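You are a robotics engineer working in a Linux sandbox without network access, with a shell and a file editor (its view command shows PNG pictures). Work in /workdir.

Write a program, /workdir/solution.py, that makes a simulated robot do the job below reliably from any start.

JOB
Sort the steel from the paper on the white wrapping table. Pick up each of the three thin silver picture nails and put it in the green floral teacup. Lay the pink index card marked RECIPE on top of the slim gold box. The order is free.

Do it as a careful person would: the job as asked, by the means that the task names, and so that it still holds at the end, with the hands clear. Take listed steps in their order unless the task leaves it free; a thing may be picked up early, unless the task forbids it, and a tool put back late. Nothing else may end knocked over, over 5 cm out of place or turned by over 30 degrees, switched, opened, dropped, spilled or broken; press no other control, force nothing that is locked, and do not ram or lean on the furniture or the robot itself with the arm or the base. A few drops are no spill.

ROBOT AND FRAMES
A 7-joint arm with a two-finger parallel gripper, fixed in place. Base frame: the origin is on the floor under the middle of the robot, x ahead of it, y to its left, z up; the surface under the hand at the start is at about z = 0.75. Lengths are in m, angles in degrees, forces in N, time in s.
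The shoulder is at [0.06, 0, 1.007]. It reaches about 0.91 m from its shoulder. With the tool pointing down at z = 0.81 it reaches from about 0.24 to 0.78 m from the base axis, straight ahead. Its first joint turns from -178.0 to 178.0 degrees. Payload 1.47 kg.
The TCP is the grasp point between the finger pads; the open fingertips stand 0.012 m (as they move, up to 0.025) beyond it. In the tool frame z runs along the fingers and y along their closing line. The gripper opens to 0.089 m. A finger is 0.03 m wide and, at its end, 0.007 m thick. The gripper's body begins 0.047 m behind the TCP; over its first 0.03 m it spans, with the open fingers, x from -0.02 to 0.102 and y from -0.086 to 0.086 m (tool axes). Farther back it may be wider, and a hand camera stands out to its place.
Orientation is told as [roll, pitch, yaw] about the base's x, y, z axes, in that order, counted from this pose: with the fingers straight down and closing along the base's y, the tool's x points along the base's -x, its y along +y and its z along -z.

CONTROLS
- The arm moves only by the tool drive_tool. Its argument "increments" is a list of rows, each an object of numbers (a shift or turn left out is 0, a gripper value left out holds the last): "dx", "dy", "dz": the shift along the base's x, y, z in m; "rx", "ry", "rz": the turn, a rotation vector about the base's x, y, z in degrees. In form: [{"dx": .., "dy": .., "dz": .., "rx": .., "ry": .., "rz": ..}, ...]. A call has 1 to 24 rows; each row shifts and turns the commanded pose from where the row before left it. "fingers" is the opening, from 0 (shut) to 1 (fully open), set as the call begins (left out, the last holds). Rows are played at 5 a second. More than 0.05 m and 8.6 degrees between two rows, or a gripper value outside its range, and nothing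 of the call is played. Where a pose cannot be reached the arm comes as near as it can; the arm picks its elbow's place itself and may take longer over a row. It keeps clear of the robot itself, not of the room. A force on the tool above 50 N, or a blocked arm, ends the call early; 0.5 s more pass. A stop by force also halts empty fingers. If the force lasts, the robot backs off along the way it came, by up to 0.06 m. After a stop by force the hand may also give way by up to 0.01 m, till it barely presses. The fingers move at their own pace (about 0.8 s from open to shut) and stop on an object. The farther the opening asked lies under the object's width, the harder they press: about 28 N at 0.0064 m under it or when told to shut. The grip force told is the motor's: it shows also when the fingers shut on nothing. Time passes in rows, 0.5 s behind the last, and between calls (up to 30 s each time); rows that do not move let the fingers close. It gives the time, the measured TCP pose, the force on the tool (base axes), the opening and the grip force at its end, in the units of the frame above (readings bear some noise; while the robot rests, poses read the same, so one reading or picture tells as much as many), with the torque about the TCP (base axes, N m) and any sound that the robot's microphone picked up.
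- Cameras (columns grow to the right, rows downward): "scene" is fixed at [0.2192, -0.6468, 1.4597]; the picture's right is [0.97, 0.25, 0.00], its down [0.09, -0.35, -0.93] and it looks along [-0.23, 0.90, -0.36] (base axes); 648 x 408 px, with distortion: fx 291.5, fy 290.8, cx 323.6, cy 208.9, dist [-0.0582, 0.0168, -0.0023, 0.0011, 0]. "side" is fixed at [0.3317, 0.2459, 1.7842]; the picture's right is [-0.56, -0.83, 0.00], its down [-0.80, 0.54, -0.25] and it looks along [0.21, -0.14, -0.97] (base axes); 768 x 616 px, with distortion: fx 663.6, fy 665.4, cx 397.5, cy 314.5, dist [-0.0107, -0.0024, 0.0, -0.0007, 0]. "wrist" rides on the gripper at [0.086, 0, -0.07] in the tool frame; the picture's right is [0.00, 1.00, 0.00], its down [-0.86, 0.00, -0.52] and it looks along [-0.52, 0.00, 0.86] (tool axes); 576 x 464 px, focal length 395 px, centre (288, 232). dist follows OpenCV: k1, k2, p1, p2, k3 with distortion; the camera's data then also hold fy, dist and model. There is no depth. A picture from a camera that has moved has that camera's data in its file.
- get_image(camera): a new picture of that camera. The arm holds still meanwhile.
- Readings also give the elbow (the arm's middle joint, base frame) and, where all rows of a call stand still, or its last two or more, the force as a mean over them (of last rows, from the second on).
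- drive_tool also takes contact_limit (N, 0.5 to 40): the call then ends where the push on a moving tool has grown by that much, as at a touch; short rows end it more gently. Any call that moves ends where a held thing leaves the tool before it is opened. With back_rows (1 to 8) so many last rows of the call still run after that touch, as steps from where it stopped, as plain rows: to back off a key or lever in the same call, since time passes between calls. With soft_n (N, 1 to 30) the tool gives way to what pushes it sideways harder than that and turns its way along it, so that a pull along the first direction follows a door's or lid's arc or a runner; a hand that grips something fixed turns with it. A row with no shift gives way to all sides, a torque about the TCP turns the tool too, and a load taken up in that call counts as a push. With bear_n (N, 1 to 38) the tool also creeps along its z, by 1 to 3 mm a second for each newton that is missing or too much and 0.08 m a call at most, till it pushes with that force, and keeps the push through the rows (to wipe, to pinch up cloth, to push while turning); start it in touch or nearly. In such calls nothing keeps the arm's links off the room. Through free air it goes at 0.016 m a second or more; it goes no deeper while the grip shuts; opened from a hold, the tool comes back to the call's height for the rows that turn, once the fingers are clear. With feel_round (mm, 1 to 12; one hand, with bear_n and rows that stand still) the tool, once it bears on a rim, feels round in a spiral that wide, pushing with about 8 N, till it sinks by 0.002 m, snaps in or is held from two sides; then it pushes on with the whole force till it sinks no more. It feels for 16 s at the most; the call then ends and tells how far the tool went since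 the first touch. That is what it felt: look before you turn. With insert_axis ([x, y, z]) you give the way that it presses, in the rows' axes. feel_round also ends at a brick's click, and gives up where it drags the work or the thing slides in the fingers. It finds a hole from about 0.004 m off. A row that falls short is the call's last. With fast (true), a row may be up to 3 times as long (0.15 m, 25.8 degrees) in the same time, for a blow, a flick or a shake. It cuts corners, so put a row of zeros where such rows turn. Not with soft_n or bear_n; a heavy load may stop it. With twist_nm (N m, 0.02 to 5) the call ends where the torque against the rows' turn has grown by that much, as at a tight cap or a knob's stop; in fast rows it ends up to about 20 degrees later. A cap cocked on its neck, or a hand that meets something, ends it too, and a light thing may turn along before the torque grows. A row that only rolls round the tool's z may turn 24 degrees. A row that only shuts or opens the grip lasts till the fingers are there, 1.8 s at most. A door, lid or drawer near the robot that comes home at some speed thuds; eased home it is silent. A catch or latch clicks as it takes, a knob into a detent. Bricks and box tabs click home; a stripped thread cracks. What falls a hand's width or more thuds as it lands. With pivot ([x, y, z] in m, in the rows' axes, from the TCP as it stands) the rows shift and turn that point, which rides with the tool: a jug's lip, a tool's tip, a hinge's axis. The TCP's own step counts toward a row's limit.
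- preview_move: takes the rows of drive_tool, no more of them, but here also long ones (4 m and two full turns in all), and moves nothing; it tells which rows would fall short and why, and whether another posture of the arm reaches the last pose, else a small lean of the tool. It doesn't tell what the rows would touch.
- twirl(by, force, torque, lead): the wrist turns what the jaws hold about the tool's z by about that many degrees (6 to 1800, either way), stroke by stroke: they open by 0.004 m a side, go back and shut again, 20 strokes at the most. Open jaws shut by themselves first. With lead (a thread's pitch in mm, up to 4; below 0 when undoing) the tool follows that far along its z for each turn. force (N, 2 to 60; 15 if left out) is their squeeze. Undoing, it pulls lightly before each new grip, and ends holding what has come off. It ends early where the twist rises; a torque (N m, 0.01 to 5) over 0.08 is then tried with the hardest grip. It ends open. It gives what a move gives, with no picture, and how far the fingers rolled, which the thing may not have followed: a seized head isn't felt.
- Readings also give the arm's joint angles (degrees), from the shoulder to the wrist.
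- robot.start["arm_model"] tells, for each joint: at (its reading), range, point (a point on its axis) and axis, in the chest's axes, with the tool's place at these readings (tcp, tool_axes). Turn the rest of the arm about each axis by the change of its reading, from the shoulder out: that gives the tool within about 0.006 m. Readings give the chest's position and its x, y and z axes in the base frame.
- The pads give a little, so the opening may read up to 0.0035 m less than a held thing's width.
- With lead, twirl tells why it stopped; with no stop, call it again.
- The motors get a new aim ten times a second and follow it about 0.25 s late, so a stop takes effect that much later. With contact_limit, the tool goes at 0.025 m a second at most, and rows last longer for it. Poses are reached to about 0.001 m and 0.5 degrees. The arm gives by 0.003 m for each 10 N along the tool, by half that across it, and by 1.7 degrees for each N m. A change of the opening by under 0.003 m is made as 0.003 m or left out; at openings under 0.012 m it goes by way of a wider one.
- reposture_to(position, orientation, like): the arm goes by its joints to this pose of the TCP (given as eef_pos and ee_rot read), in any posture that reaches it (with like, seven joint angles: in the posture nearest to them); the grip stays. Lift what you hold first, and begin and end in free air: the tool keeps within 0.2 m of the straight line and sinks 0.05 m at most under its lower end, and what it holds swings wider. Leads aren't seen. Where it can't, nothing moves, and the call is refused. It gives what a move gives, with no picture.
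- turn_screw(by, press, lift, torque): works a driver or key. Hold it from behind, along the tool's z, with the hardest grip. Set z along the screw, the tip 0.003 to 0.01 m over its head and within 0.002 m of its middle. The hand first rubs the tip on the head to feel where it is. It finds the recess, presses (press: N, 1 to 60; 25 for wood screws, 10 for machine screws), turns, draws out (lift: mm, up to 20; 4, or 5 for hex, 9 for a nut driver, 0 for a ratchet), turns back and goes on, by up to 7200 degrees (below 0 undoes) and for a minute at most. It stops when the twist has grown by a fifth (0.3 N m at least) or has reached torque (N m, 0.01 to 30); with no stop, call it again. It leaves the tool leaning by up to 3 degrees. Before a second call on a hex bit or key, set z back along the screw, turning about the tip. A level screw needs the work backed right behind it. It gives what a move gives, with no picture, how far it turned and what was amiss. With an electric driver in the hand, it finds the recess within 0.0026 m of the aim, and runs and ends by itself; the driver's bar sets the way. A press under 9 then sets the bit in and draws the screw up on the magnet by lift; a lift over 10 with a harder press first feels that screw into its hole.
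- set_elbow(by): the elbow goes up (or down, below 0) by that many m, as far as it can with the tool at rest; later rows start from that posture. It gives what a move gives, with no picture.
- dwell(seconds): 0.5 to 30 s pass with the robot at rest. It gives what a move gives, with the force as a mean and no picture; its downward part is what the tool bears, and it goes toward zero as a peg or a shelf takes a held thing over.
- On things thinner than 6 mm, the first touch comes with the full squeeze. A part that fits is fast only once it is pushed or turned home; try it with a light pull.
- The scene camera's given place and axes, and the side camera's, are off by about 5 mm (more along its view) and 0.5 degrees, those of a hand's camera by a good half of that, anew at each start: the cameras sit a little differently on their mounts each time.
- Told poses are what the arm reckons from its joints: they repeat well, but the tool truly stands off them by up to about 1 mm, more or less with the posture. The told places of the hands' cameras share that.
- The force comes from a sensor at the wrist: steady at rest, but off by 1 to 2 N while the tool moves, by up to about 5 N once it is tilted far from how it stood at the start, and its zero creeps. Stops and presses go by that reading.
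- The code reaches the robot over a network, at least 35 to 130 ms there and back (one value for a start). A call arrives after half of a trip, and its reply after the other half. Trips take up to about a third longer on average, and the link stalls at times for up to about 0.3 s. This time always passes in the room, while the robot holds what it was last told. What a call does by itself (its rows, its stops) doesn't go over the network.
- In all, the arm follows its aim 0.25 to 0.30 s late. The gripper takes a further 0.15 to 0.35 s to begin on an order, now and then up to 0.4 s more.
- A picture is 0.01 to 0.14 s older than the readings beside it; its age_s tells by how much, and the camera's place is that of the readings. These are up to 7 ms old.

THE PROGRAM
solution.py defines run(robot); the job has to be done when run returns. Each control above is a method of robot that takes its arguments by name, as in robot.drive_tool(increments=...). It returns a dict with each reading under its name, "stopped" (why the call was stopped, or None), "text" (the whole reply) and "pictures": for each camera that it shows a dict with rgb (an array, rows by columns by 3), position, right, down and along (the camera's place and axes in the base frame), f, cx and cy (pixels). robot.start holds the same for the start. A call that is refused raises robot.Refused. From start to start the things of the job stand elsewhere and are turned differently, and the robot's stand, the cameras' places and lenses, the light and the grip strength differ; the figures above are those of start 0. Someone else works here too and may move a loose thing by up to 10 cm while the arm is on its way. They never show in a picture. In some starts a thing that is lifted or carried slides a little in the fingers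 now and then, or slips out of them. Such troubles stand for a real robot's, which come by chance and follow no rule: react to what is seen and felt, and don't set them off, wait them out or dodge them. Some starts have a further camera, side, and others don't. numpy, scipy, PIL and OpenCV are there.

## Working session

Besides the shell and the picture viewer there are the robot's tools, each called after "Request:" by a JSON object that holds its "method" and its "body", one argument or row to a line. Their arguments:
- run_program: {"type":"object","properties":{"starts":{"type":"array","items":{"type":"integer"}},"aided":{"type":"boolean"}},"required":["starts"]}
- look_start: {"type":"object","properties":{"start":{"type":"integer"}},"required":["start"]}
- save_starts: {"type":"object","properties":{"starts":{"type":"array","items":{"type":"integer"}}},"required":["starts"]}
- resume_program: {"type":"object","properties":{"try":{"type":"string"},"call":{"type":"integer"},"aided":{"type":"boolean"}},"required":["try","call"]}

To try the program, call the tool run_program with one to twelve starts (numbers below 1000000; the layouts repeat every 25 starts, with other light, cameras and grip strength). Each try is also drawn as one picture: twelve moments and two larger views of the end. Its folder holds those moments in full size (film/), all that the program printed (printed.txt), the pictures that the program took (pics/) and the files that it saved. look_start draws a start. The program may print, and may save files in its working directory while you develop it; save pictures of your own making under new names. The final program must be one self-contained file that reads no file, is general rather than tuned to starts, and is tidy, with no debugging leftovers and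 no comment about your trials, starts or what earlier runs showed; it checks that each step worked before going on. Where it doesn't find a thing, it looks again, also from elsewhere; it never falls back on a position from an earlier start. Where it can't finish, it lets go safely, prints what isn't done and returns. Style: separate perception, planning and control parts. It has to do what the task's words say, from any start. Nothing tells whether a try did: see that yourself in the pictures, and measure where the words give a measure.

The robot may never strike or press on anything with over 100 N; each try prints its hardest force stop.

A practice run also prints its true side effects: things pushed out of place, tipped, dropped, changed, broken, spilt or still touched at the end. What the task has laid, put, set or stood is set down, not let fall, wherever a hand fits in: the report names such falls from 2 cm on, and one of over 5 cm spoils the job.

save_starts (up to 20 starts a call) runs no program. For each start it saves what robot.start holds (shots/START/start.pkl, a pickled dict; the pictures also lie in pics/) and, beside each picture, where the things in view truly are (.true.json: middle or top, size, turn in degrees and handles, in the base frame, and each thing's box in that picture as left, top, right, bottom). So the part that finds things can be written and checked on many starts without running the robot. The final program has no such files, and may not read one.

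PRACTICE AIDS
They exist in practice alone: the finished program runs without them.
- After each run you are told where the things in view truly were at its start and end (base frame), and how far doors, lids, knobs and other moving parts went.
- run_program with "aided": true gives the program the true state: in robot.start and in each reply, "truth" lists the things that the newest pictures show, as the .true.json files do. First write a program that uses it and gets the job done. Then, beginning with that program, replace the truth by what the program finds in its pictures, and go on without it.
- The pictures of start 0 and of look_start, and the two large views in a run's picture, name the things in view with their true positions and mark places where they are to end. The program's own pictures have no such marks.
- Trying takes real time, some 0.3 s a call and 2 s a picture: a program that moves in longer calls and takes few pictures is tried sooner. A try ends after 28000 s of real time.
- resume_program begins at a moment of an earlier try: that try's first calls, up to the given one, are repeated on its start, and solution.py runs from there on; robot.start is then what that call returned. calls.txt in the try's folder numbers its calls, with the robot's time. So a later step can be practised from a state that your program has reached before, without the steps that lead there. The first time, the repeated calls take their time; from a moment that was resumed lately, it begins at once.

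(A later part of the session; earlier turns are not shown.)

```bash
cd /workdir && cat src/h_job.py
```

```text
# ======================================================================================
# The job
# ======================================================================================

class Job:
    """Looks, plans and acts, and keeps what is known of the table."""

    def __init__(self, robot):
        self.arm = Arm(robot)
        self.failures = (Setback, robot.Refused)
        self.calibration = self.table = self.edge = self.cup = self.box = self.card = None
        self.loose_nails, self.failed_poses = [], []
        self.surveys, self.nails_in_cup, self.card_on_box = 0, 0, False

    # ---- looking ----

    def photo(self):
        return Photo(self.arm.picture(), self.arm.width, self.calibration)

    def go_to_view(self, pose):
        pose = drawn_into_reach(raised(pose, headroom(pose, self.table, hand_hull(1.0), 0.03)))
        self.arm.travel(pose, self.table, 1.0 if self.arm.load is None else None)
        self.arm.tidy_posture()

    def look_at(self, xy, height=0.27):
        """A picture of a spot from above. If the cup shows in it, its place is renewed."""
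        self.go_to_view(view_pose(xy, height))
        photo = self.photo()
        cup = find_cup([photo])
        if cup and cup.score > 0.035:
            self.cup = cup
            self.table.set_cup(cup)
        return photo

    def survey(self):
        """Look over the whole table and renew all that is known of it."""
        self.surveys += 1
        shots = []
        for pose in survey_poses(self.surveys - 1):
            self.go_to_view(pose)
            shots.append((self.arm.picture(), self.arm.width))
        self.calibration = self.calibration or calibrate([picture for picture, _ in shots])
        photos = [Photo(*shot, self.calibration) for shot in shots]
        self.edge = find_edge(photos) or self.edge
        if self.edge is None:
            raise Setback("the table's edge is not to be found")
        self.cup, self.box, self.card = find_cup(photos), find_box(photos) or self.box, find_card(photos)
        self.table = TableMap(photos, self.edge, self.cup, self.box, self.card, self.table)
        self.loose_nails = self.nails_in(photos)

    def nails_in(self, photos):
        """The nails that pictures show, without look-alikes on top of bulky things."""
        return [nail for nail in find_nails(photos, self.table.cup, self.edge)
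                if ROOM.read(self.table.to_tall, nail.xy, 1.0) > -0.03]

    def look_for(self, name, find):
        """Find a thing anew from right above: where it was, else around there, else anywhere."""
        for _ in range(4):
            if getattr(self, name) is None:
                self.survey()
                continue
            spot = getattr(self, name).xy
            for height in (0.27, 0.38, 0.27):
                photo = self.look_at(spot, height)
                thing = find([photo])
                if thing and distance(thing.xy, spot) < 0.04:
                    setattr(self, name, thing)
                    return photo
                spot = thing.xy if thing else spot
            setattr(self, name, None)
        raise Setback(f"the {name} is not to be found")

    def look_for_cup(self):
        photo = self.look_for("cup", find_cup)
        self.table.set_cup(self.cup)
        return photo

    def look_for_card(self):
        photo = self.look_for("card", find_card)
        if self.table.inset(self.card.xy) < 0.06:
            self.table.edge = find_edge([photo]) or self.edge
        return photo

    def look_for_nail(self, nail):
        """Look at a nail from close by, and from other sides till two sightings agree."""
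        sightings = [nail]
        for back, aside in ((0, 0), (0.03, 0.05), (0.03, -0.05), (0.06, 0)):
            bearing = azimuth(nail.xy)
            photo = self.look_at(nail.xy - back * unit(bearing) + aside * unit(bearing + 90))
            near = [other for other in self.nails_in([photo]) if could_be(other, nail)]
            if near:
                nail = min(near, key=lambda other: mismatch(other, sightings[-1]))
                if any(mismatch(nail, other) < 0.016 for other in sightings):
                    return nail
                sightings.append(nail)
        raise Setback("a nail is not to be found again")

    # ---- steps that all moves share ----

    def approach(self, moves, hover):
        """Hover over the best move that has not failed before and that the robot can reach."""
        untried = (move for move in moves if not any(alike(move.pose, pose) for pose in self.failed_poses))
        for move in itertools.islice(untried, 25):
            above = raised(move.pose, hover)
            if self.arm.can_follow([*self.arm.route_to(above, self.table), move.pose, *move.onward]):
                self.come_down(move, above)
                return move
        raise Setback("no pose for it is in reach")

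    def come_down(self, move, above):
        """Travel to the pose above a move. If the map shows a thing there, feel the way down to it."""
        lift = headroom(above, self.table, hand_hull(move.opening or self.arm.opening), 0.0)
        self.arm.travel(drawn_into_reach(raised(above, lift)) if lift else above, self.table, move.opening)
        with self.trying(move):
            if lift and self.arm.feel_to(above):
                raise Setback("something is in the hand's way")

    @contextlib.contextmanager
    def trying(self, move):
        """Note a move that fails, so that the next try takes another."""
        try:
            yield
        except Setback:
            self.failed_poses.append(move.pose)
            raise

    def attempt(self, step, *arguments):
        """Run a step. If it fails, say why and get the hand empty and clear."""
        try:
            step(*arguments)
            return True
        except self.failures as failure:
            print("Setback:", failure)
            self.recover()
            return False

    def recover(self):
        for step in (self.arm.rise, self.put_back, self.arm.rise):
            with contextlib.suppress(*self.failures):
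                step()

    def put_back(self):
        """Set whatever is still held down on a free spot of the table."""
        if self.arm.load is None:
            return
        held_level = self.arm.pose[5] < -45
        spot = free_spot(self.table, self.arm.pose)
        middle = self.arm.load.mean(axis=0)
        if held_level:
            pose = level_pose(middle, [*spot, TABLE_Z + 0.044], azimuth(spot) - 45, CARD_PITCH + 12)
        else:
            pose = pose_placing(middle, [*spot, NAIL_Z], azimuth(spot))
        self.arm.travel(raised(pose, 0.03), self.table)
        self.arm.feel_to(pose)
        self.arm.release(*((0.3, 0.6, 1.0) if held_level else (0.2,)))
        if held_level:
            self.arm.move(shifted(pose, -0.05 * unit(pose[3] - 90)), 0.01)

    # ---- nails ----

    def sort_nails(self):
        """Move the nails till a look over the table shows no more of them."""
        idle_rounds = 0
        for _ in range(8):
            before = self.nails_in_cup
            for nail in sorted(self.loose_nails[:NAIL_COUNT + 1], key=lambda nail: nail.length):
                if not self.attempt(self.move_nail, nail, idle_rounds > 0):
                    self.attempt(self.move_nail, nail, idle_rounds > 0)
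            self.attempt(self.survey)
            idle_rounds = idle_rounds + 1 if self.nails_in_cup == before else 0
            if idle_rounds > 2 or (self.nails_in_cup >= NAIL_COUNT and (idle_rounds or not self.loose_nails)):
                return

    def move_nail(self, nail, in_any_order):
        """Put a nail into the cup. A long one would stand in the way there, so it waits for the others."""
        if self.cup is None:
            self.look_for_cup()
        nail = self.look_for_nail(nail)
        if nail.length >= LONG_NAIL and self.nails_in_cup < NAIL_COUNT - 1 and not in_any_order:
            return
        grasp = self.pick_nail(nail)
        self.lower_into_cup(nail, grasp)
        self.arm.release(0.16)
        self.arm.move(raised(self.arm.pose, 0.06), 0.015)
        self.check_beside_cup()
        self.nails_in_cup += 1

    def pick_nail(self, nail):
        grasp = self.approach(nail_grasps(nail, self.table), 0.03)
        along = unit(nail.yaw) @ tool_axes(grasp.pose)[:2]
        with self.trying(grasp):
            self.arm.touch_table(grasp.pose)
            self.arm.pinch(NAIL_THICKNESS, grasp.middle + np.outer([-0.5, 0, 0.5], along) * nail.length)
        self.arm.move(raised(self.arm.pose, 0.03), 0.01)
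        return grasp

    def lower_into_cup(self, nail, grasp):
        """Bring the held nail down in the cup, making sure before and after that the rim is around it."""
        for _ in range(4):
            self.look_for_cup()
            pose = self.approach(nail_releases(nail, grasp, self.cup, self.table), 0.06).pose
            if rim_in_place(self.photo(), self.cup):
                self.arm.feel_to(pose, 2.5)
                if self.arm.pose[2] < pose[2] + 0.02 and rim_in_place(self.photo(), self.cup):
                    return
                self.arm.move(raised(pose, 0.06), 0.015)
            self.failed_poses.append(pose)
        raise Setback("the nail could not be lowered into the cup")

    def check_beside_cup(self):
        for nail in self.nails_in([self.look_for_cup()]):
            is_new = not any(same_nail(nail, other) for other in self.loose_nails)
            if is_new and distance(nail.xy, self.cup.xy) < 0.09:
                raise Setback("the nail came down beside the cup")

    # ---- card ----

    def lay_card(self):
        for _ in range(6):
            if self.attempt(self.move_card):
                return

    def move_card(self):
        if self.box is None:
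            self.look_for("box", find_box)
        if not self.check_card():
            self.dock_card()
            self.lower_onto_box(self.take_card())
            if not self.check_card():
                self.survey()
                raise Setback("the card does not lie on the box")

    def dock_card(self):
        """Push the card, stroke by stroke, till one end juts over the table's edge."""
        self.free_card()
        pushable = True
        for _ in range(16):
            if docked(self.card.xy, self.card.yaw, self.table, slack=1.0):
                return
            stroke = plan_stroke(self.card, self.table) if pushable else None
            if stroke is None:
                self.drag()
            pushable = stroke is None or self.attempt(self.push, stroke)
            self.look_for_card()
        raise Setback("the card did not get to the edge")

    def free_card(self):
        """Get the card off things that it has fallen on, and see where they lie afterwards."""
        for _ in range(4):
            spots = spots_under(self.card, self.table)
            moves = pushes_off(self.card, spots, self.table) if len(spots) else []
            if not moves:
                return
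            self.attempt(self.push_off, moves, spots[0])
            self.survey()
            self.look_for_card()

    def push_off(self, moves, spot):
        """Feel how high the card lies, and push it with the fingertips just over what is under it."""
        move = self.approach(moves, 0.04)
        self.failed_poses.append(move.pose)
        probe = probing_pose(move, spot, self.card)
        self.come_down(Move(probe), raised(probe, 0.04))
        self.arm.feel_to(raised(probe, -0.004), 1.5)
        height = self.arm.pose[2] - probe[2] - CARD_SIZE[2] / 2
        for pose in (probe, move.pose):
            self.arm.move(raised(pose, height + 0.015), 0.02)
        if self.arm.feel_to(raised(move.pose, height), 1.5):
            raise Setback("something lies behind the card")
        self.arm.follow([raised(pose, height) for pose in move.onward], contact_limit=4)
        self.arm.rise()

    def drag(self):
        move = self.approach(card_drags(self.card, self.table), 0.045)
        if self.arm.feel_to(raised(move.pose, -0.004)):
            self.arm.slide(move, -0.0012, 12)
            self.card = self.card._replace(xy=self.card.xy + 0.7 * (self.arm.pose - move.pose)[:2])

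    def push(self, stroke):
        move = self.approach(card_pushes(self.card, stroke, self.table), 0.03)
        self.arm.touch_table(move.pose)
        blocked = self.arm.slide(move, 0.0005, 10)
        xy, bearing = arc(self.card.xy, stroke.bearing, stroke.curvature, np.array(stroke.length))
        self.card = self.card._replace(xy=xy)
        self.arm.move(raised(shifted(self.arm.pose, -0.004 * unit(bearing)), 0.004))
        if blocked:
            raise Setback("the push was blocked")

    def take_card(self):
        """Pinch the jutting end of the docked card with a level hand, and lift it."""
        grasp = card_grasp(self.card, self.table)
        ahead = unit(grasp.pose[3] - 90)
        before = shifted(grasp.pose, -0.05 * ahead)
        self.arm.travel(level_pose(np.zeros(3), raised(before, 0.11)[:3], before[3] - 90, 35), self.table,
                        grasp.opening)
        card = find_card([self.photo()])
        if card is None or distance(card.xy, self.card.xy) > 0.015:
            raise Setback("the card has moved")
        self.arm.move(raised(before, 0.07))
        self.arm.move(before, 0.02)
        try:
            self.arm.feel_to(grasp.pose)
            self.arm.pinch(CARD_SIZE[2], held_card(grasp.middle))
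        except Setback:
            self.arm.move(before, 0.01)
            raise
        self.table.set_card(None)
        self.arm.move(raised(self.arm.pose, 0.04), 0.01)
        return grasp

    def lower_onto_box(self, grasp):
        """Rest the card's far end on the box, then let the near end down on the opening lower finger."""
        for _ in range(5):
            pose = self.approach(card_releases(grasp.middle, self.box, self.table), 0.04).pose
            if not self.box_in_place():
                continue
            self.arm.feel_to(pose, 2.0)
            if self.arm.pose[2] < pose[2] + 0.012:
                self.arm.release(0.3, 0.6, 1.0)
                self.arm.move(shifted(self.arm.pose, -0.04 * unit(pose[3] - 90)), 0.01)
                self.card = self.card._replace(xy=self.box.xy)
                return
            self.failed_poses.append(pose)
        raise Setback("the card could not be lowered onto the box")

    def box_in_place(self):
        """Look past the held card at the box; if it is not where it was, find it anew."""
        box = find_box([self.photo()])
        if box and distance(box.xy, self.box.xy) < 0.01 and abs(wrap(box.yaw - self.box.yaw, 180)) < 12:
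            return True
        pose = shifted(self.arm.pose, -0.06 * unit(self.arm.pose[3] - 90))
        self.arm.travel(drawn_into_reach(raised(pose, 0.1)), self.table)
        self.box = find_box([self.photo()]) or box
        if self.box is None:
            raise Setback("the box is not to be found")
        return False

    def check_card(self):
        """The card has to lie over the box, with the outline that it has when level at that height."""
        card = find_card([self.look_for_card()], TABLE_Z + BOX_SIZE[2])
        self.card_on_box = bool(card and card.score > max(self.card.score, 0.9)
                                and slab_distance(card.xy, self.box, BOX_SIZE) < -0.005)
        return self.card_on_box

    # ---- the whole ----

    def do(self):
        self.attempt(self.arm.face_outward)
        self.attempt(self.survey)
        self.sort_nails()
        self.lay_card()
        self.recover()

    def report(self):
        missing = self.nails_in_cup < NAIL_COUNT
        if missing:
            print(f"Not done: only {self.nails_in_cup} of {NAIL_COUNT} nails are known to be in the cup.")
        if not self.card_on_box:
            print("Not done: the card does not lie on the gold box.")
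        if self.card_on_box and not missing:
            print("Done: the nails are in the cup and the card lies on the gold box.")


def run(robot):
    job = Job(robot)
    job.do()
    job.report()
```

```bash
cd /workdir && cat src/f_plan.py
```

```text
# ======================================================================================
# Planning
# ======================================================================================

# Where the hand comes down, its opening, the middle of what it takes (tool frame), how it goes on.
Move = namedtuple("Move", "pose opening middle onward", defaults=(None, None, ()))
# A push on the card along an arc; the setback is from the card's middle to the side that is pushed.
Stroke = namedtuple("Stroke", "bearing setback curvature length")


def wrist_span(pose):
    """The distance from the shoulder to the wrist that a pose asks of the arm."""
    along = tool_axes(pose)[:, 2]
    offset = pose[:3] - WRIST_LENGTH * along - [*SHOULDER, SHOULDER_Z]
    return float(np.hypot(offset @ along, np.linalg.norm(np.cross(offset, along)) - WRIST_OFFSET))


def in_reach(pose):
    return WRIST_SPANS[0] < wrist_span(pose) < WRIST_SPANS[1] and abs(wrist_turn(pose)) < 155


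def wrist_turn(pose):
    return wrap(pose[3] - azimuth(pose))


def drawn_into_reach(pose):
    """The pose, shifted toward or away from the shoulder as far as the arm needs."""
    outward = np.r_[unit(azimuth(pose)), 0, 0, 0, 0]
    for _ in range(60):
        span = wrist_span(pose)
        if WRIST_SPANS[0] <= span <= WRIST_SPANS[1]:
            break
        pose = pose + outward * (0.004 if span < WRIST_SPANS[0] else -0.004)
    return pose


def hand_hull(opening):
    """Points on the hand's hull in the tool frame; the first sixteen are on the fingers."""
    inner = opening * FULL_OPENING / 2
    tip = fingertip_reach(2 * inner)
    rings = [(-0.015, 0.015, inner + 0.007, tip), (-0.015, 0.015, inner + 0.012, tip - 0.025),
             (-0.012, 0.012, inner + 0.026, -0.03), (-0.02, 0.02, max(0.05, inner + 0.042), -0.052),
             (0.07, 0.11, 0.018, -0.052), (0.07, 0.11, 0.018, -0.098), (-0.057, 0.037, 0.05, -0.1),
             (-0.045, 0.045, 0.045, -0.17), (-0.045, 0.045, 0.045, -0.25)]
    return np.array([(x, y, z) for low, high, half, z in rings
                     for x, y in itertools.product((low, (low + high) / 2, high), (-half, 0, half))
                     if y or x in (low, high)])


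def in_room(pose, tool_points):
    return pose[:3] + tool_points @ tool_axes(pose).T


def crowding(table, pose, opening, with_cup=True):
    """A cost for how near the fingers and the rest of the hand come to other things."""
    room = table.clearance(in_room(pose, hand_hull(opening)), with_cup)
    return 70 * np.clip(0.008 - room[:16].min(), 0, 0.03) + 30 * np.clip(0.02 - room[16:].min(), 0, 0.06)


def ranked(options):
    return [option for _, option in sorted(options, key=lambda pair: pair[0])]


def sweep(start, goal, step, turn=7.5):
    """Evenly spaced poses after a start up to a goal, on an arc about the shoulder."""
    ends = [np.r_[distance(pose, SHOULDER), azimuth(pose), pose[2], wrist_turn(pose), pose[4:]]
            for pose in (start, goal)]
    for count in itertools.count(1):
        polar = np.linspace(*ends, count + 1)
        poses = np.c_[SHOULDER + polar[:, :1] * unit(polar[:, 1]), polar[:, 2],
                      polar[:, 1] + polar[:, 3], polar[:, 4:]]
        longest_shift, longest_turn = np.linalg.norm(increments(poses).reshape(-1, 2, 3), axis=2).max(axis=0)
        if longest_shift < step and longest_turn < turn:
            return list(poses[1:])


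def increments(poses):
    """Shifts and rotation vectors from each pose to the next."""
    poses = np.asarray(poses)
    turns = Rotation.from_euler("ZYX", poses[:, 3:] * [1, -1, 1], degrees=True)
    return np.c_[np.diff(poses[:, :3], axis=0), (turns[1:] * turns[:-1].inv()).as_rotvec(degrees=True)]


def alike(pose, other):
    """Whether two poses are the same but for the robot's own play."""
    step = increments([pose, other])[0]
    return np.linalg.norm(step[:3]) < 0.005 and np.linalg.norm(step[3:]) < 4


def headroom(pose, table, hull, margin):
    """By how much a pose has to be raised to keep a margin from the things on the table."""
    lifts = np.arange(0.0, 0.2, 0.01)
    points = in_room(pose, hull) + lifts[:, None, None] * [0, 0, 1]
    return lifts[np.argmax(table.clearance(points).min(axis=1) > margin)] if table else 0.0


def arched_route(across, table, hull, step):
    """Up, along a way and down again, as low as the things on the table allow."""
    start, goal, across = across[0], across[-1], across.copy()
    across[:, 2] += [max(0.0, TABLE_Z + CRUISING_HEIGHT - in_room(pose, hull)[:, 2].min()) for pose in across]
    if table:
        margins = np.full(len(across), 0.02)
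        for end in (start, goal):
            at_end = table.clearance(in_room(end, hull)).min() - 0.003
            margins = np.minimum(margins, at_end + 0.3 * np.linalg.norm(across[:, :2] - end[:2], axis=1))
        lifts = [headroom(pose, table, hull, margin) for pose, margin in zip(across, margins)]
        across[:, 2] += ndimage.maximum_filter1d(lifts, 3)
    corners = [start, *map(drawn_into_reach, across), goal]
    return [pose for a, b in zip(corners, corners[1:]) if np.abs(increments([a, b])).max() > 1e-4
            for pose in sweep(a, b, step * 1.1, 8.2)]


def empty_route(start, goal, table, hull):
    """The direct route or one that bulges inward, whichever keeps lowest and off the tall things."""
    direct = np.array([start, *sweep(start, goal, EMPTY_STEP)])
    if table is None:
        return arched_route(direct, table, hull, EMPTY_STEP)
    bulge = np.zeros_like(direct)
    bulge[:, :2] = unit(np.linspace(azimuth(start), azimuth(goal), len(direct)))
    bulge *= np.sin(np.linspace(0, np.pi, len(direct)))[:, None]
    options = []
    for detour in np.array([0, 0.12, 0.25]) * distance(start, goal):
        path = [start, *arched_route(direct - detour * bulge, table, hull, EMPTY_STEP)]
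        gaps = np.array([ROOM.read(table.to_tall, in_room(pose, hull)[:, :2]).min() for pose in path])
        cost = 30 * np.clip(0.04 - gaps, 0, 0.08).sum() + 20 * max(pose[2] for pose in path) + 0.3 * detour
        options.append((cost, path[1:]))
    return ranked(options)[0]


def loaded_route(start, goal, table, hull, load):
    """A route that bends so that the load stays over the clear top, where a fall does least harm."""
    direct = np.array([start, *sweep(start, goal, LOADED_STEP)])
    chord = (goal - start)[:2]
    humps = stats.binom.pmf([[1], [2], [3]], 4, np.linspace(0, 1, len(direct)))
    bends = np.array(list(itertools.product(np.linspace(-0.75, 0.75, 13), repeat=3))) @ humps
    shifts = bends[..., None] * [-chord[1], chord[0]]

    def nearness(distances, tool_points):
        points = np.array([in_room(pose, tool_points)[:, :2] for pose in direct]) + shifts[:, :, None]
        return np.clip(1 - ROOM.read(distances, points).min(axis=-1) / 0.04, 0, 2)

    offsets = direct[:, :2] + shifts - SHOULDER
    radii, azimuths = np.linalg.norm(offsets, axis=-1), np.arctan2(offsets[..., 1], offsets[..., 0])
    strain = (20 * np.abs(radii - np.clip(radii, min(0.3, *radii[0, [0, -1]]), max(0.6, *radii[0, [0, -1]])))
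              + 5 * (np.abs(wrap(direct[:, 3] - np.degrees(azimuths))) > 160))
    risk = (strain + 8 * nearness(table.to_tall, np.vstack([hull[::3], load]))
            + 3 * nearness(table.to_cup, load) + 2 * nearness(table.inset(ROOM.points()), load)
            + nearness(np.minimum(table.to_flat, table.to_card), load))
    costs = (np.linalg.norm(np.gradient(offsets, axis=1), axis=-1) * (0.3 + risk)).sum(axis=1)
    direct[:, :2] += shifts[np.argmin(costs)]
    return arched_route(direct, table, np.vstack([hull, load]), LOADED_STEP)


def view_pose(xy, height):
    """The hand pose from which the camera sees a spot from above, clear of the fingers."""
    heading = azimuth(xy)
    lean = np.interp(distance(xy, SHOULDER), [0.24, 0.4], [6, CAMERA_SLANT])
    spot = xy + unit(heading) * height * np.tan(np.radians(max(CAMERA_SLANT - lean - 7, -4)))
    return drawn_into_reach(pose_placing(CAMERA_IN_TOOL, [*spot, TABLE_Z + height], heading, lean))


def survey_poses(round_number):
    """Views that together cover the table within reach; each round they lie a little elsewhere."""
    turn, height = ((0, 0.38), (-10, 0.36), (10, 0.34))[round_number % 3]
    rings = ((0.35, (65, 28, -8, -45)), (0.62, (-27, 0, 27, 54)))
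    return [drawn_into_reach(pose_placing(CAMERA_IN_TOOL, [*(SHOULDER + radius * unit(bearing + turn)),
                                                           TABLE_Z + height], bearing + turn, CAMERA_SLANT))
            for radius, bearings in rings for bearing in bearings]


def touching_pose(xy, heading, lean, opening):
    """The pose in which the lowest part of the fingertips rests on a spot of the table."""
    lowest = [-FINGER_HALF_WIDTH * np.sign(lean), 0, fingertip_reach(opening * FULL_OPENING)]
    return pose_placing(lowest, [*xy, TABLE_Z], heading, lean)


def nail_grasps(nail, table):
    """Ways to pinch a nail without touching the cup, the best first.

    A long nail is taken toward one end; a short one is kept near the middle of the fingers.
    """
    options = []
    for end, skew, lean, opening in itertools.product(
            (0, 180), (0, -15, 15, -30, 30), (0, 10, -10, 20, -20, 30), (0.28, 0.19)):
        heading = nail.yaw + end + skew
        offset = -0.01 * np.sign(lean) if nail.length < LONG_NAIL else -0.019 if lean > 0 else 0.019
        spot = nail.xy + offset * unit(nail.yaw + end)
        pose = touching_pose(spot, heading, lean, opening)
        clear = table.cup_clearance(in_room(pose, hand_hull(opening))).min() > 0.002
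        if clear and in_reach(pose) and in_reach(raised(pose, 0.03)):
            middle = (np.r_[spot - offset * unit(heading), NAIL_Z] - pose[:3]) @ tool_axes(pose)
            cost = (crowding(table, pose, opening) + (skew / 30) ** 2 + abs(skew) / 60 + abs(lean) / 35
                    + 0.5 * (wrist_turn(pose) / 150) ** 2 + (0.15 + abs(skew) / 30) * (opening < 0.25))
            options.append((cost, Move(pose, opening, middle)))
    return ranked(options)


def nail_releases(nail, grasp, cup, table):
    """Poses that hold a nail low in the cup, the best first. A long nail goes in aslant."""
    if nail.length < LONG_NAIL:
        lean, shift, height = np.clip(grasp.pose[4], -10, 10), 0.0, 0.021
    else:
        free_end = np.sign(grasp.middle[0])
        lean, shift, height = grasp.pose[4] - 45 * free_end, -0.006 * free_end, 0.041
    options = []
    for turn in range(-150, 151, 30):
        heading = azimuth(cup.xy) + turn
        spot = cup.xy + shift * unit(heading)
        pose = pose_placing(grasp.middle, [*spot, TABLE_Z + height], heading, lean)
        if in_reach(pose) and in_reach(raised(pose, 0.06)):
            cramped = max(0.0, 0.3 - wrist_span(pose))
            cost = crowding(table, pose, 0.17, with_cup=False) + 0.4 * (turn / 150) ** 2 + 8 * cramped
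            options.append((cost, Move(pose)))
    return ranked(options)


def arc(xy, bearing, curvature, length):
    """Where an arc ends, and its bearing there."""
    turn = curvature * length
    chord = length * np.sinc(turn / (2 * np.pi))
    return xy + chord[..., None] * unit(bearing + np.degrees(turn) / 2), bearing + np.degrees(turn)


def docked(xy, yaw, table, slack=0.0):
    """Whether a card juts end first over the near edge, where a level hand has room for it."""
    return ((np.abs(table.inset(xy) - DOCK_INSET) < 0.0032 + 0.004 * slack)
            & (np.abs(wrap(yaw - table.edge.yaw, 180)) < 6 + 7 * slack)
            & (np.abs(xy[..., 1] - np.mean(DOCK_SPAN)) < np.ptp(DOCK_SPAN) / 2 + 0.02 * slack))


def outline(half_length, half_width):
    """Points around a rectangle, along and across it from its middle."""
    shares = np.linspace(-1, 1, 5)
    return np.array([(a * half_length, b * half_width) for a in shares for b in shares
                     if max(abs(a), abs(b)) == 1])


def room_for_card(xy, bearing, table, half_size=CARD_HALF_SIZE):
    """How near the outline of a card, turned to a bearing, comes to other things."""
    ahead, left = np.float32(unit(bearing)), np.float32(unit(bearing + 90))
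    to_things = np.minimum(table.to_flat, table.to_cup)
    return np.min([ROOM.read(to_things, xy + a * ahead + b * left) for a, b in outline(*half_size)], axis=0)


def room_for_pusher(xy, bearing, table):
    """How near two fingertips that push along a bearing come to other things or their limits."""
    left = unit(bearing + 90)
    radius = np.linalg.norm(xy - SHOULDER, axis=-1)
    inner_finger = table.inset(xy) + 0.025 * np.abs(left @ unit(table.edge.yaw))
    rooms = [ROOM.read(table.to_tall, xy) - 0.045, radius - 0.235, 0.71 - radius, inner_finger - 0.011]
    for side in (-1, 1):
        rooms += [ROOM.read(table.to_flat, xy + side * 0.025 * left) - 0.015,
                  ROOM.read(table.to_cup, xy + side * 0.033 * left) - 0.02]
    return np.min(rooms, axis=0)


def plan_stroke(card, table):
    """The first of the pushes that bring the card to its dock, found by a beam search.

    A state is a row: the card's x, y and yaw, the cost so far, and the first stroke on the way to it.
    """
    least_room = min(0.004, room_for_card(card.xy, card.yaw, table) - 0.005)
    least_inset = min(0.055, table.inset(card.xy) - 0.003)
    beam = np.array([[*card.xy, card.yaw, 0.0, np.nan, 0, 0, 0]])
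    best = None
    for _ in range(8):
        reached = np.vstack([pushed_states(beam, side, table, least_room, least_inset) for side in range(4)])
        done = reached[docked(reached[:, :2], reached[:, 2], table)]
        if len(done):
            done[:, 3] += np.abs(wrap(done[:, 2] - table.edge.yaw, 180)) / 60
            best = min([*done] if best is None else [best, *done], key=lambda row: row[3])
        beam = most_promising(reached if best is None else reached[reached[:, 3] + 1 < best[3]], table)
        if not len(beam):
            break
    return None if best is None else Stroke(*best[4:])


def pushed_states(beam, side, table, least_room, least_inset):
    """All states that one push on a side of the card can reach from those of the beam."""
    curvatures = np.array([0.0, -2, 2, -4.5, 4.5, -7, 7])[:, None]
    lengths = np.arange(1, 51) * 0.006
    setback, half_width = CARD_HALF_SIZE[::-1 if side % 2 else 1]
    behind = setback + FINGER_HALF_WIDTH
    start, bearing = beam[:, None, None, :2], beam[:, None, None, 2] + 90 * side
    xy, ahead = arc(start, bearing, curvatures, lengths)
    card_room = room_for_card(xy, ahead, table, (setback, half_width))
    hand_room = np.minimum(room_for_pusher(xy - behind * unit(ahead), ahead, table),
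                           room_for_pusher(start - (behind + PUSH_GAP) * unit(bearing), bearing, table))
    outward = unit(ahead) @ unit(table.edge.yaw) < -0.9
    on_table = table.inset(xy) > np.where(outward, min(DOCK_INSET - 0.004, least_inset), least_inset)
    possible = on_table & (card_room > least_room) & (hand_room > 0) & (np.abs(curvatures * lengths) < 1.6)
    tightness = np.maximum(0.02 - card_room, 0) + np.maximum(0.012 - hand_room, 0)
    cost = (beam[:, None, None, 3] + 1 + lengths * (1.5 + 0.15 * np.abs(curvatures))
            + 3 * np.cumsum(tightness, axis=-1))
    state, bend, step = np.nonzero(np.logical_and.accumulate(possible, axis=-1))
    stroke = np.c_[bearing[state, 0, 0], np.full(len(state), setback), curvatures[bend, 0], lengths[step]]
    first = np.where(np.isnan(beam[state, 4:5]), stroke, beam[state, 4:])
    return np.c_[xy[state, bend, step], ahead[state, bend, step] - 90 * side, cost[state, bend, step], first]


def most_promising(states, table):
    """The cheapest state in each cell of place and turn, cut to those nearest the dock."""
    aside = np.maximum(np.abs(states[:, 1] - np.mean(DOCK_SPAN)) - np.ptp(DOCK_SPAN) / 2, 0)
    askew = np.abs(wrap(states[:, 2] - table.edge.yaw, 180)) / 90
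    states = states[np.argsort(states[:, 3] + 7 * aside + 0.8 * askew + 2 * table.inset(states[:, :2]))]
    cells = np.floor(np.c_[states[:, :2] / 0.03, states[:, 2] % 180 / 15]) @ [1e4, 1e2, 1]
    return states[np.sort(np.unique(cells, return_index=True)[1])[:250]]


def card_pushes(card, stroke, table):
    """The hand's poses along a stroke, fingertips on the table, either way round; the best first."""
    count = int(np.ceil(stroke.length / 0.012))
    xy, bearings = arc(card.xy, stroke.bearing, stroke.curvature, np.linspace(0, stroke.length, count + 1))
    xy = xy - (stroke.setback + FINGER_HALF_WIDTH) * unit(bearings)
    xy, bearings = np.vstack([xy[0] - PUSH_GAP * unit(bearings[0]), xy]), np.r_[bearings[0], bearings]
    height = TABLE_Z + fingertip_reach(PUSH_OPENING * FULL_OPENING)
    options = []
    for flip in (0, 180):
        path = [np.r_[point, height, bearing + flip, 0, 0] for point, bearing in zip(xy, bearings)]
        twist = max(abs(wrist_turn(pose)) for pose in path)
        if twist < 165:
            crowded = max(crowding(table, pose, PUSH_OPENING) for pose in path)
            options.append((twist / 150 + crowded, Move(path[0], PUSH_OPENING, onward=path[1:])))
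    return ranked(options)


def spots_under(card, table):
    """Where flat things lie under the card, the middles of those things first."""
    points = ROOM.points()
    under = (table.to_flat < 0) & (slab_distance(points, card, CARD_SIZE) < -0.004)
    return points[under][np.argsort(table.to_flat[under])] if under.sum() > 3 else []


def pushes_off(card, spots, table):
    """Straight pushes that take the card off what it lies on; first those that meet least else."""
    options = []
    for side in range(4):
        bearing = card.yaw + 90 * side
        setback, half_width = CARD_HALF_SIZE[::-1 if side % 2 else 1]
        length = setback + ((spots - card.xy) @ unit(bearing)).max() + 0.012
        along, across = setback + np.linspace(0, length, 20), np.linspace(-half_width, half_width, 20)
        lane = strip(card.xy, bearing, along, across)
        in_way = [ROOM.read(layer, lane) < 0 for layer in (table.to_flat, table.to_tall, table.to_cup)]
        cost = length * (1 + 20 * np.sum([*in_way, table.inset(lane) < 0], axis=0).mean())
        for move in card_pushes(card, Stroke(bearing, setback, 0.0, length), table)[:1]:
            if in_reach(raised(move.pose, 0.04)) and in_reach(move.onward[-1]):
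                options.append((cost, move))
    return ranked(options)


def probing_pose(move, spot, card):
    """A pose like that of a push, with one fingertip on a spot and the other toward the card's middle."""
    left = unit(move.pose[3] + 90)
    to_finger = np.copysign(PUSH_OPENING * FULL_OPENING / 2 + 0.003, (spot - card.xy) @ left) * left
    return np.r_[spot - to_finger, move.pose[2:]]


def pressing_spot(card, bearing, table):
    """Where to press a card to drag it: toward its leading end, or far from what it lies on."""
    if len(spots_under(card, table)) == 0:
        return card.xy + 0.025 * np.cos(np.radians(bearing - card.yaw)) * unit(card.yaw)
    spots = card.xy + outline(*(CARD_HALF_SIZE - 0.018)) @ unit(card.yaw + np.array([0, 90]))
    return spots[np.argmax(ROOM.read(table.to_flat, spots))]


def card_drags(card, table):
    """Ways to drag a card by its face out of a place that is too tight or too far; the best first."""
    options = []
    for bearing in range(0, 360, 15):
        track = card.xy + np.linspace(0, DRAG_LENGTH, 22)[:, None] * unit(bearing)
        room = np.minimum(room_for_card(track, card.yaw, table), table.inset(track) - 0.06)
        remote = max(abs(distance(track[-1], SHOULDER) - 0.47) - 0.1, 0)
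        lead = pressing_spot(card, bearing, table) - card.xy
        for lean in (0, 15, 30, 45):
            path = [touching_pose(xy + lead, azimuth(card.xy), lean, DRAG_OPENING) for xy in track]
            if in_reach(raised(path[0], 0.045)) and in_reach(path[-1]):
                crowded = max(crowding(table, pose, DRAG_OPENING) for pose in path[::7])
                cost = crowded + 12 * remote - 30 * np.minimum(room, 0.03).mean()
                options.append((cost, Move(path[0], DRAG_OPENING, onward=path[1:])))
                break
    return ranked(options)


def level_pose(tool_point, point, bearing, pitch=0.0):
    """A hand that points along a bearing, pitched down, with its fingers one above the other."""
    return pose_placing(tool_point, point, bearing + 90, 0.0, pitch - 90)


def card_grasp(card, table):
    """The level grasp of a docked card, with the fingertips just short of the table's edge."""
    bearing = table.edge.yaw + wrap(card.yaw - table.edge.yaw, 180)
    slant = np.radians(bearing - table.edge.yaw)
    beyond_tips = (table.inset(card.xy) + 0.008 + 0.009 * abs(np.sin(slant))) / np.cos(slant)
    middle = np.array([0, 0, fingertip_reach(CARD_OPENING * FULL_OPENING) + beyond_tips])
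    return Move(level_pose(middle, [*card.xy, TABLE_Z + CARD_SIZE[2] / 2], bearing), CARD_OPENING, middle)


def held_card(middle):
    """The outline of a held card in the tool frame."""
    along, across = outline(*CARD_HALF_SIZE).T
    return middle + np.c_[across, np.zeros_like(along), along]


def card_releases(middle, box, table):
    """Poses that hold the card aslant with its far end on the box, the best first.

    The card may lie a little off the box's middle, to keep clear of what stands beside it.
    """
    height = TABLE_Z + BOX_SIZE[2] + 0.001 + CARD_HALF_SIZE[0] * np.sin(np.radians(CARD_PITCH))
    bulk = ndimage.gaussian_filter(np.float32(table.tall | (table.to_cup < 0)), 0.07 / ROOM.cell)
    options = []
    for turn, back, aside in itertools.product(range(0, 360, 15), (0.005, 0.013), (0, -0.007, 0.007)):
        bearing = box.yaw + turn
        xy = box.xy - back * unit(bearing) + aside * unit(bearing + 90)
        pose = level_pose(middle, [*xy, height], bearing, CARD_PITCH)
        withdrawn = shifted(pose, -0.04 * unit(bearing))
        if all(map(in_reach, (pose, raised(pose, 0.04), withdrawn))):
            across = abs(wrap(turn, 180)) / 90
            inward = abs(wrap(bearing - azimuth(box.xy))) / 180
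            crowded = (crowding(table, pose, 1.0) + crowding(table, withdrawn, 1.0)
                       + 8 * ROOM.read(bulk, in_room(pose, held_card(middle))[:, :2]).mean())
            options.append((crowded + 4 * across + inward ** 2 + 30 * back + 3 * abs(aside), Move(pose)))
    return ranked(options)


def free_spot(table, near):
    """A spot within easy reach that is far from all things and from the table's edge."""
    points = ROOM.points()
    room = np.min([table.to_flat, table.to_cup, table.inset(points), np.full(ROOM.shape, 0.15)], axis=0)
    awkward = np.abs(np.linalg.norm(points - SHOULDER, axis=-1) - 0.48)
    merit = room - np.maximum(awkward - 0.1, 0) - 0.05 * np.linalg.norm(points - near[:2], axis=-1)
    return ROOM.place(np.unravel_index(np.argmax(merit), merit.shape))
```

```bash
cd /workdir && cat src/a_common.py src/d_things.py src/g_control.py
```

```text
"""Put three picture nails into the teacup and lay the index card on the gold box.

The nails are pinched from above and lowered into the cup. The card is too thin to be
pinched off the table, so it is pushed part way over the table's edge, taken by its faces
with a level hand, and lowered onto the box. Everything is found with the wrist camera.

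A hand pose is [x, y, z, heading, lean, roll]: the TCP, the bearing of the hand's camera
side, the swing of the fingers toward that side, and the roll about the tool's x.
"""
import contextlib
import itertools
from collections import namedtuple

import cv2
import numpy as np
from scipy import ndimage, optimize, stats
from scipy.spatial.transform import Rotation

# ======================================================================================
# The things of the job and the robot (m, degrees)
# ======================================================================================

TABLE_Z = 0.75
CARD_SIZE = (0.127, 0.076, 0.0023)
CARD_HALF_SIZE = np.array(CARD_SIZE[:2]) / 2
BOX_SIZE = (0.125, 0.060, 0.016)
CUP_RADIUS, CUP_HEIGHT, CUP_HANDLE_REACH = 0.039, 0.056, 0.068
RIM_Z = TABLE_Z + CUP_HEIGHT
NAIL_COUNT = 3
NAIL_LENGTHS = (0.034, 0.086)
NAIL_THICKNESS, LONG_NAIL = 0.004, 0.062
NAIL_Z = TABLE_Z + NAIL_THICKNESS / 2

# Heights over the table: taken for flat and for bulky things, and kept by the travelling hand.
FLAT_HEIGHT, TALL_HEIGHT, CRUISING_HEIGHT = 0.016, 0.155, 0.08

SHOULDER, SHOULDER_Z = np.array([0.06, 0.0]), 1.007
WRIST_LENGTH, WRIST_OFFSET, WRIST_SPANS = 0.247, 0.076, (0.15, 0.638)
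HALF_TURN = Rotation.from_euler("z", 180, degrees=True)
MAX_ROWS, EMPTY_STEP, LOADED_STEP = 24, 0.044, 0.03
FULL_OPENING, FINGER_HALF_WIDTH = 0.089, 0.015
CAMERA_IN_TOOL = np.array([0.086, 0.0, -0.07])
CAMERA_SLANT = 31.0
FINGERTIPS_IN_CAMERA, FINGERTIP_SPACING = np.array([0.0, 0.0186, 0.1032]), 0.0958

# Openings are shares of the full one. The dock is where the card is taken: its middle lies
# DOCK_INSET inside the table's edge, within a span of y in which the arm can hold the hand level.
PUSH_OPENING, PUSH_GAP = 0.5, 0.007
DRAG_OPENING, DRAG_LENGTH = 0.25, 0.075
DOCK_INSET, DOCK_SPAN = 0.031, (0.41, 0.57)
CARD_OPENING, CARD_PITCH = 0.35, 28.0

# A thing that was seen: its middle, bearing and length, and how clearly it showed.
Item = namedtuple("Item", "xy yaw length score")


def unit(bearing):
    angle = np.radians(bearing)
    return np.stack([np.cos(angle), np.sin(angle)], axis=-1)


def bearing_of(vector):
    return float(np.degrees(np.arctan2(vector[1], vector[0])))


def azimuth(point):
    return bearing_of(np.asarray(point[:2]) - SHOULDER)


def wrap(angle, period=360.0):
    return (angle + period / 2) % period - period / 2


def distance(a, b):
    return float(np.linalg.norm(np.asarray(a[:2]) - np.asarray(b[:2])))


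def tool_axes(pose):
    turn = Rotation.from_euler("ZYX", [pose[3], -pose[4], pose[5]], degrees=True)
    return turn.as_matrix() * [1, -1, -1]


def pose_placing(tool_point, point, heading, lean=0.0, roll=0.0):
    """The hand pose that brings a point of the tool frame to a point of the room."""
    pose = np.array([0.0, 0.0, 0.0, heading, lean, roll])
    pose[:3] = np.asarray(point) - tool_axes(pose) @ tool_point
    return pose


def raised(pose, by):
    return pose + [0, 0, by, 0, 0, 0]


def shifted(pose, xy):
    return pose + [xy[0], xy[1], 0, 0, 0, 0]


def fingertip_reach(width):
    """How far the fingertips stand beyond the TCP at an opening."""
    return float(np.interp(width, [0, 0.013, 0.027, 0.053, 0.07, 0.089],
                           [0.0247, 0.0253, 0.0251, 0.0226, 0.019, 0.0125]))


def box_corners(low, high):
    return np.array(list(itertools.product(*zip(low, high))))


def inset(xy, edge):
    """How far points lie inside an edge of the table."""
    return (xy - edge.xy) @ unit(edge.yaw)


def slab_distance(xy, slab, size):
    """How far points lie outside a slab's outline (below zero: inside)."""
    local = (xy - slab.xy) @ np.array([unit(slab.yaw), unit(slab.yaw + 90)]).T
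    return (np.abs(local) - np.array(size[:2]) / 2).max(axis=-1)




def pink_layer(photo):
    red, blue, _ = photo.tints()
    mask = (red > 0.22) & (red < 0.62) & (blue > 0.1) & (blue < 0.9 * red + 0.03)
    return cv2.morphologyEx(np.float32(mask), cv2.MORPH_CLOSE, disc(5))


def gold_layer(photo):
    red, blue, _ = photo.tints()
    mask = (blue < -0.5) & (red > -0.03) & (red < 0.02 - 0.2 * blue)
    pattern = int(np.clip(photo.pixels_across(0.015), 4, 40))
    return cv2.morphologyEx(np.float32(mask), cv2.MORPH_CLOSE, disc(pattern))


def green_layer(photo):
    return np.clip(-photo.tints(0.6)[0], -0.02, 0.1)


def fit_slab(photos, layers, size, top, xy):
    """The place of a flat block of known size whose outline best matches a coloured patch."""
    grid = Grid.around(xy, 0.11, 0.002)
    points = grid.points()
    views = []
    for photo, layer in zip(photos, layers):
        seen = photo.sees(points, top)
        patch = photo.read(layer, points, top)[seen]
        if patch.sum() > 20:
            foot_shift = (photo.position[:2] - xy) * size[2] / (photo.position[2] - top + size[2])
            views.append((points[seen], patch, foot_shift))

    def covers(place):
        axes = np.array([unit(place[2]), unit(place[2] + 90)]).T
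        for seen_points, patch, foot_shift in views:
            shift = foot_shift @ axes
            local = (seen_points - place[:2]) @ axes - shift / 2
            outside = (np.abs(local) - (np.array(size[:2]) + np.abs(shift)) / 2).max(axis=1)
            yield np.clip(0.5 - outside / 0.003, 0, 1), patch

    def misfit(place):
        return sum(cover @ (1 - 2 * patch) for cover, patch in covers(place))

    def descend(start):
        simplex = np.vstack([start, start + np.diag([0.01, 0.01, 10])])
        return optimize.minimize(misfit, start, method="Nelder-Mead",
                                 options=dict(initial_simplex=simplex, xatol=0.02, fatol=0.5))

    starts = sorted((np.r_[xy, yaw] for yaw in range(0, 180, 15)), key=misfit)[:2]
    best = min(map(descend, starts), key=lambda fit: fit.fun).x
    both, either, outline = np.array([(cover @ patch, np.maximum(cover, patch).sum(), cover.sum())
                                      for cover, patch in covers(best)]).T
    shown = min(outline.max() * grid.cell ** 2 / (0.8 * size[0] * size[1]), 1.0)
    return Item(best[:2], wrap(best[2], 180), size[0], shown * both.sum() / either.sum())


def find_slab(photos, colour_layer, size, base):
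    layers = [colour_layer(photo) for photo in photos]
    top = base + size[2]
    patches = np.uint8(opened(mosaic(photos, layers, top), 2))
    _, _, measures, centres = cv2.connectedComponentsWithStats(patches)
    shares = measures[1:, cv2.CC_STAT_AREA] * ROOM.cell ** 2 / (size[0] * size[1])
    fits = [fit_slab(photos, layers, size, top, ROOM.place(centre[::-1]))
            for centre, share in zip(centres[1:], shares) if 0.3 < share < 2.0]
    return max((fit for fit in fits if fit.score > 0.5), key=lambda fit: fit.score, default=None)


def find_card(photos, base=TABLE_Z):
    return find_slab(photos, pink_layer, CARD_SIZE, base)


def find_box(photos):
    return find_slab(photos, gold_layer, BOX_SIZE, TABLE_Z)


def find_cup(photos):
    """The cup by the thin green ring of its rim. Its yaw is the handle's bearing, if seen."""
    return max(filter(None, map(find_rim, photos)), key=lambda cup: cup.score, default=None)


def find_rim(photo):
    green = green_layer(photo)
    grid = photo.footprint(RIM_Z, 0.001, limit=0.3)
    points = grid.points()
    seen = np.float32(photo.sees(points, RIM_Z))
    flat = photo.read(green, points, RIM_Z) * seen
    radii = np.hypot(*(np.indices((103, 103)) - 51)) * grid.cell

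    def ring_mean(radius):
        kernel = np.float32(np.exp(-((radii - radius) / 0.0015) ** 2))
        total, share = (cv2.filter2D(layer, -1, kernel / kernel.sum(), borderType=cv2.BORDER_CONSTANT)
                        for layer in (flat, seen))
        return total / np.maximum(share, 0.6)

    beside = np.maximum(ring_mean(CUP_RADIUS - 0.006), ring_mean(CUP_RADIUS + 0.009))
    response = ring_mean(CUP_RADIUS) - beside
    peak = np.unravel_index(np.argmax(response), response.shape)
    if response[peak] < 0.024:
        return None
    xy, bearings = grid.place(peak), np.arange(0, 360, 5.0)
    spokes = xy + np.linspace(0.05, 0.058, 5)[:, None, None] * unit(bearings)
    handle = (photo.read(green, spokes, RIM_Z - 0.01) * photo.sees(spokes, RIM_Z - 0.01)).mean(axis=0)
    whole = photo.sees(xy + CUP_RADIUS * unit(bearings)[None], RIM_Z).mean()
    yaw = bearings[np.argmax(handle)] if handle.max() > 0.05 else None
    return Item(xy, yaw, 2 * CUP_RADIUS, response[peak] * whole)


def rim_in_place(photo, cup):
    """Whether a close picture shows green where the cup's rim should be."""
    rim = cup.xy + CUP_RADIUS * unit(np.arange(0, 360, 5.0))[None]
    near_green = cv2.dilate(cv2.GaussianBlur(green_layer(photo), (0, 0), 1.5), disc(14))
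    seen = photo.sees(rim, RIM_Z) | (photo.read(photo.tints(3.0)[2], rim, RIM_Z) > -0.7)
    green = photo.read(near_green, rim, RIM_Z)[seen] > 0.05
    return green.sum() >= 24 and green.mean() > 0.75


def behind_cup(photo, cup, xy, margin):
    """Whether the line of sight to points of the table passes through the cup."""
    if cup is None:
        return np.zeros(xy.shape[:-1], bool)
    slant = (photo.position[:2] - xy) / (photo.position[2] - TABLE_Z)
    return np.any([np.linalg.norm(xy + height * slant - cup.xy, axis=-1) < radius + margin
                   for height, radius in ((0.017, 0.03), (0.036, 0.036), (CUP_HEIGHT, 0.04))], axis=0)


# ======================================================================================
# Control
# ======================================================================================

class Setback(Exception):
    """A step did not work; the job looks again and tries anew."""


class Arm:
    """The robot's controls, in terms of hand poses."""

    def __init__(self, robot):
        self.robot, self.reading = robot, robot.start
        self.opening = self.width / FULL_OPENING
        self.load = None

    @property
    def width(self):
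        return self.reading["gripper_width"]

    @property
    def pose(self):
        turn = Rotation.from_euler("xyz", self.reading["ee_rot"], degrees=True) * HALF_TURN
        heading, dip, roll = turn.as_euler("ZYX", degrees=True)
        return np.r_[self.reading["eef_pos"], heading, -dip, roll]

    def picture(self):
        return self.robot.get_image(camera="wrist")["pictures"]["wrist"]

    def square_up(self, pose):
        """Take up a pose on the spot, with the elbow and the wrist in one upright plane."""
        joints = self.reading["joint angles"]
        turn = Rotation.from_matrix(tool_axes(pose) * [-1, 1, -1])
        self.reading = self.robot.reposture_to(
            position=pose[:3].tolist(), orientation=turn.as_euler("xyz", degrees=True).tolist(),
            like=[azimuth(pose), joints[1], 0, joints[3], 0, joints[5], 0])

    def face_outward(self):
        """Turn the camera away from the robot; from there the wrist can turn far both ways."""
        self.square_up(np.r_[self.pose[:3], azimuth(self.pose), 0, 0])

    def tidy_posture(self):
        if abs(self.reading["joint angles"][2]) > 25:
            with contextlib.suppress(self.robot.Refused):
                self.square_up(self.pose)

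    def rows(self, poses):
        return [dict(zip(("dx", "dy", "dz", "rx", "ry", "rz"), map(float, row)))
                for row in increments([self.pose, *poses])]

    def can_follow(self, poses):
        spaced = poses[::-1][::len(poses) // MAX_ROWS + 1][::-1]
        try:
            return "fall short" not in self.robot.preview_move(increments=self.rows(spaced))["text"]
        except self.robot.Refused:
            return False

    def follow(self, poses, **options):
        """Drive through poses; tells whether something stopped the hand on the way."""
        rows = self.rows(poses)
        for first in range(0, len(rows), MAX_ROWS):
            self.reading = self.robot.drive_tool(increments=rows[first:first + MAX_ROWS], **options)
            self.check_load()
            if self.reading["stopped"]:
                return True
        return False

    def move(self, goal, step=0.04):
        if self.follow(sweep(self.pose, goal, step)):
            raise Setback("the hand was stopped")

    def rise(self):
        """Lift the hand straight up till the fingers are clear of the cup's height."""
        lack = RIM_Z + 0.05 - self.pose[2]
        if lack > 0.005:
            self.move(drawn_into_reach(raised(self.pose, lack)), 0.02)

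    def travel(self, goal, table, opening=None):
        """Go to a pose over the things on the table, setting empty fingers on the way."""
        options = {}
        if opening is not None and opening != self.opening:
            self.rise()
            self.opening = options["fingers"] = opening
        for _ in range(3):
            path = self.route_to(goal, table)
            if path and self.follow(path, **options):
                raise Setback("the hand was stopped")
            if alike(self.pose, goal):
                return
        raise Setback("a pose is out of reach")

    def route_to(self, goal, table):
        if self.load is None:
            return empty_route(self.pose, goal, table, hand_hull(self.opening))
        return loaded_route(self.pose, goal, table, hand_hull(self.opening), self.load)

    def feel_to(self, goal, limit=3.0):
        """Creep toward a pose; tells whether the hand touched something first."""
        return self.follow(sweep(self.pose, goal, 0.0052), contact_limit=limit)

    def touch_table(self, pose):
        """Lower the fingertips till they touch, and make sure that it is the table."""
        touched = self.feel_to(raised(pose, -0.006))
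        if not touched or self.pose[2] > pose[2] + 0.0035:
            raise Setback("the fingers did not land on the bare table")

    def slide(self, move, height, limit):
        """Go on along the table at a height over the touch; tells whether something was in the way."""
        lift = self.pose[2] + height - move.pose[2]
        return self.follow([raised(pose, lift) for pose in (move.pose, *move.onward)], contact_limit=limit)

    def grip(self, opening):
        self.opening = opening
        self.reading = self.robot.drive_tool(increments=[{"dx": 0.0}], fingers=opening)

    def pinch(self, thickness, outline):
        """Shut the fingers on a thing of a known thickness, whose outline then rides along."""
        opening = self.opening
        self.grip(0.0)
        if not 0.5 * thickness < self.width < thickness + 0.003:
            self.grip(opening)
            raise Setback("the fingers did not get hold of it")
        self.load = outline

    def release(self, *openings):
        self.check_load()
        self.load = None
        for opening in openings:
            self.grip(opening)

    def check_load(self):
        if self.load is not None and self.width < 0.001:
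            self.load = None
            raise Setback("it slipped out of the fingers")
```

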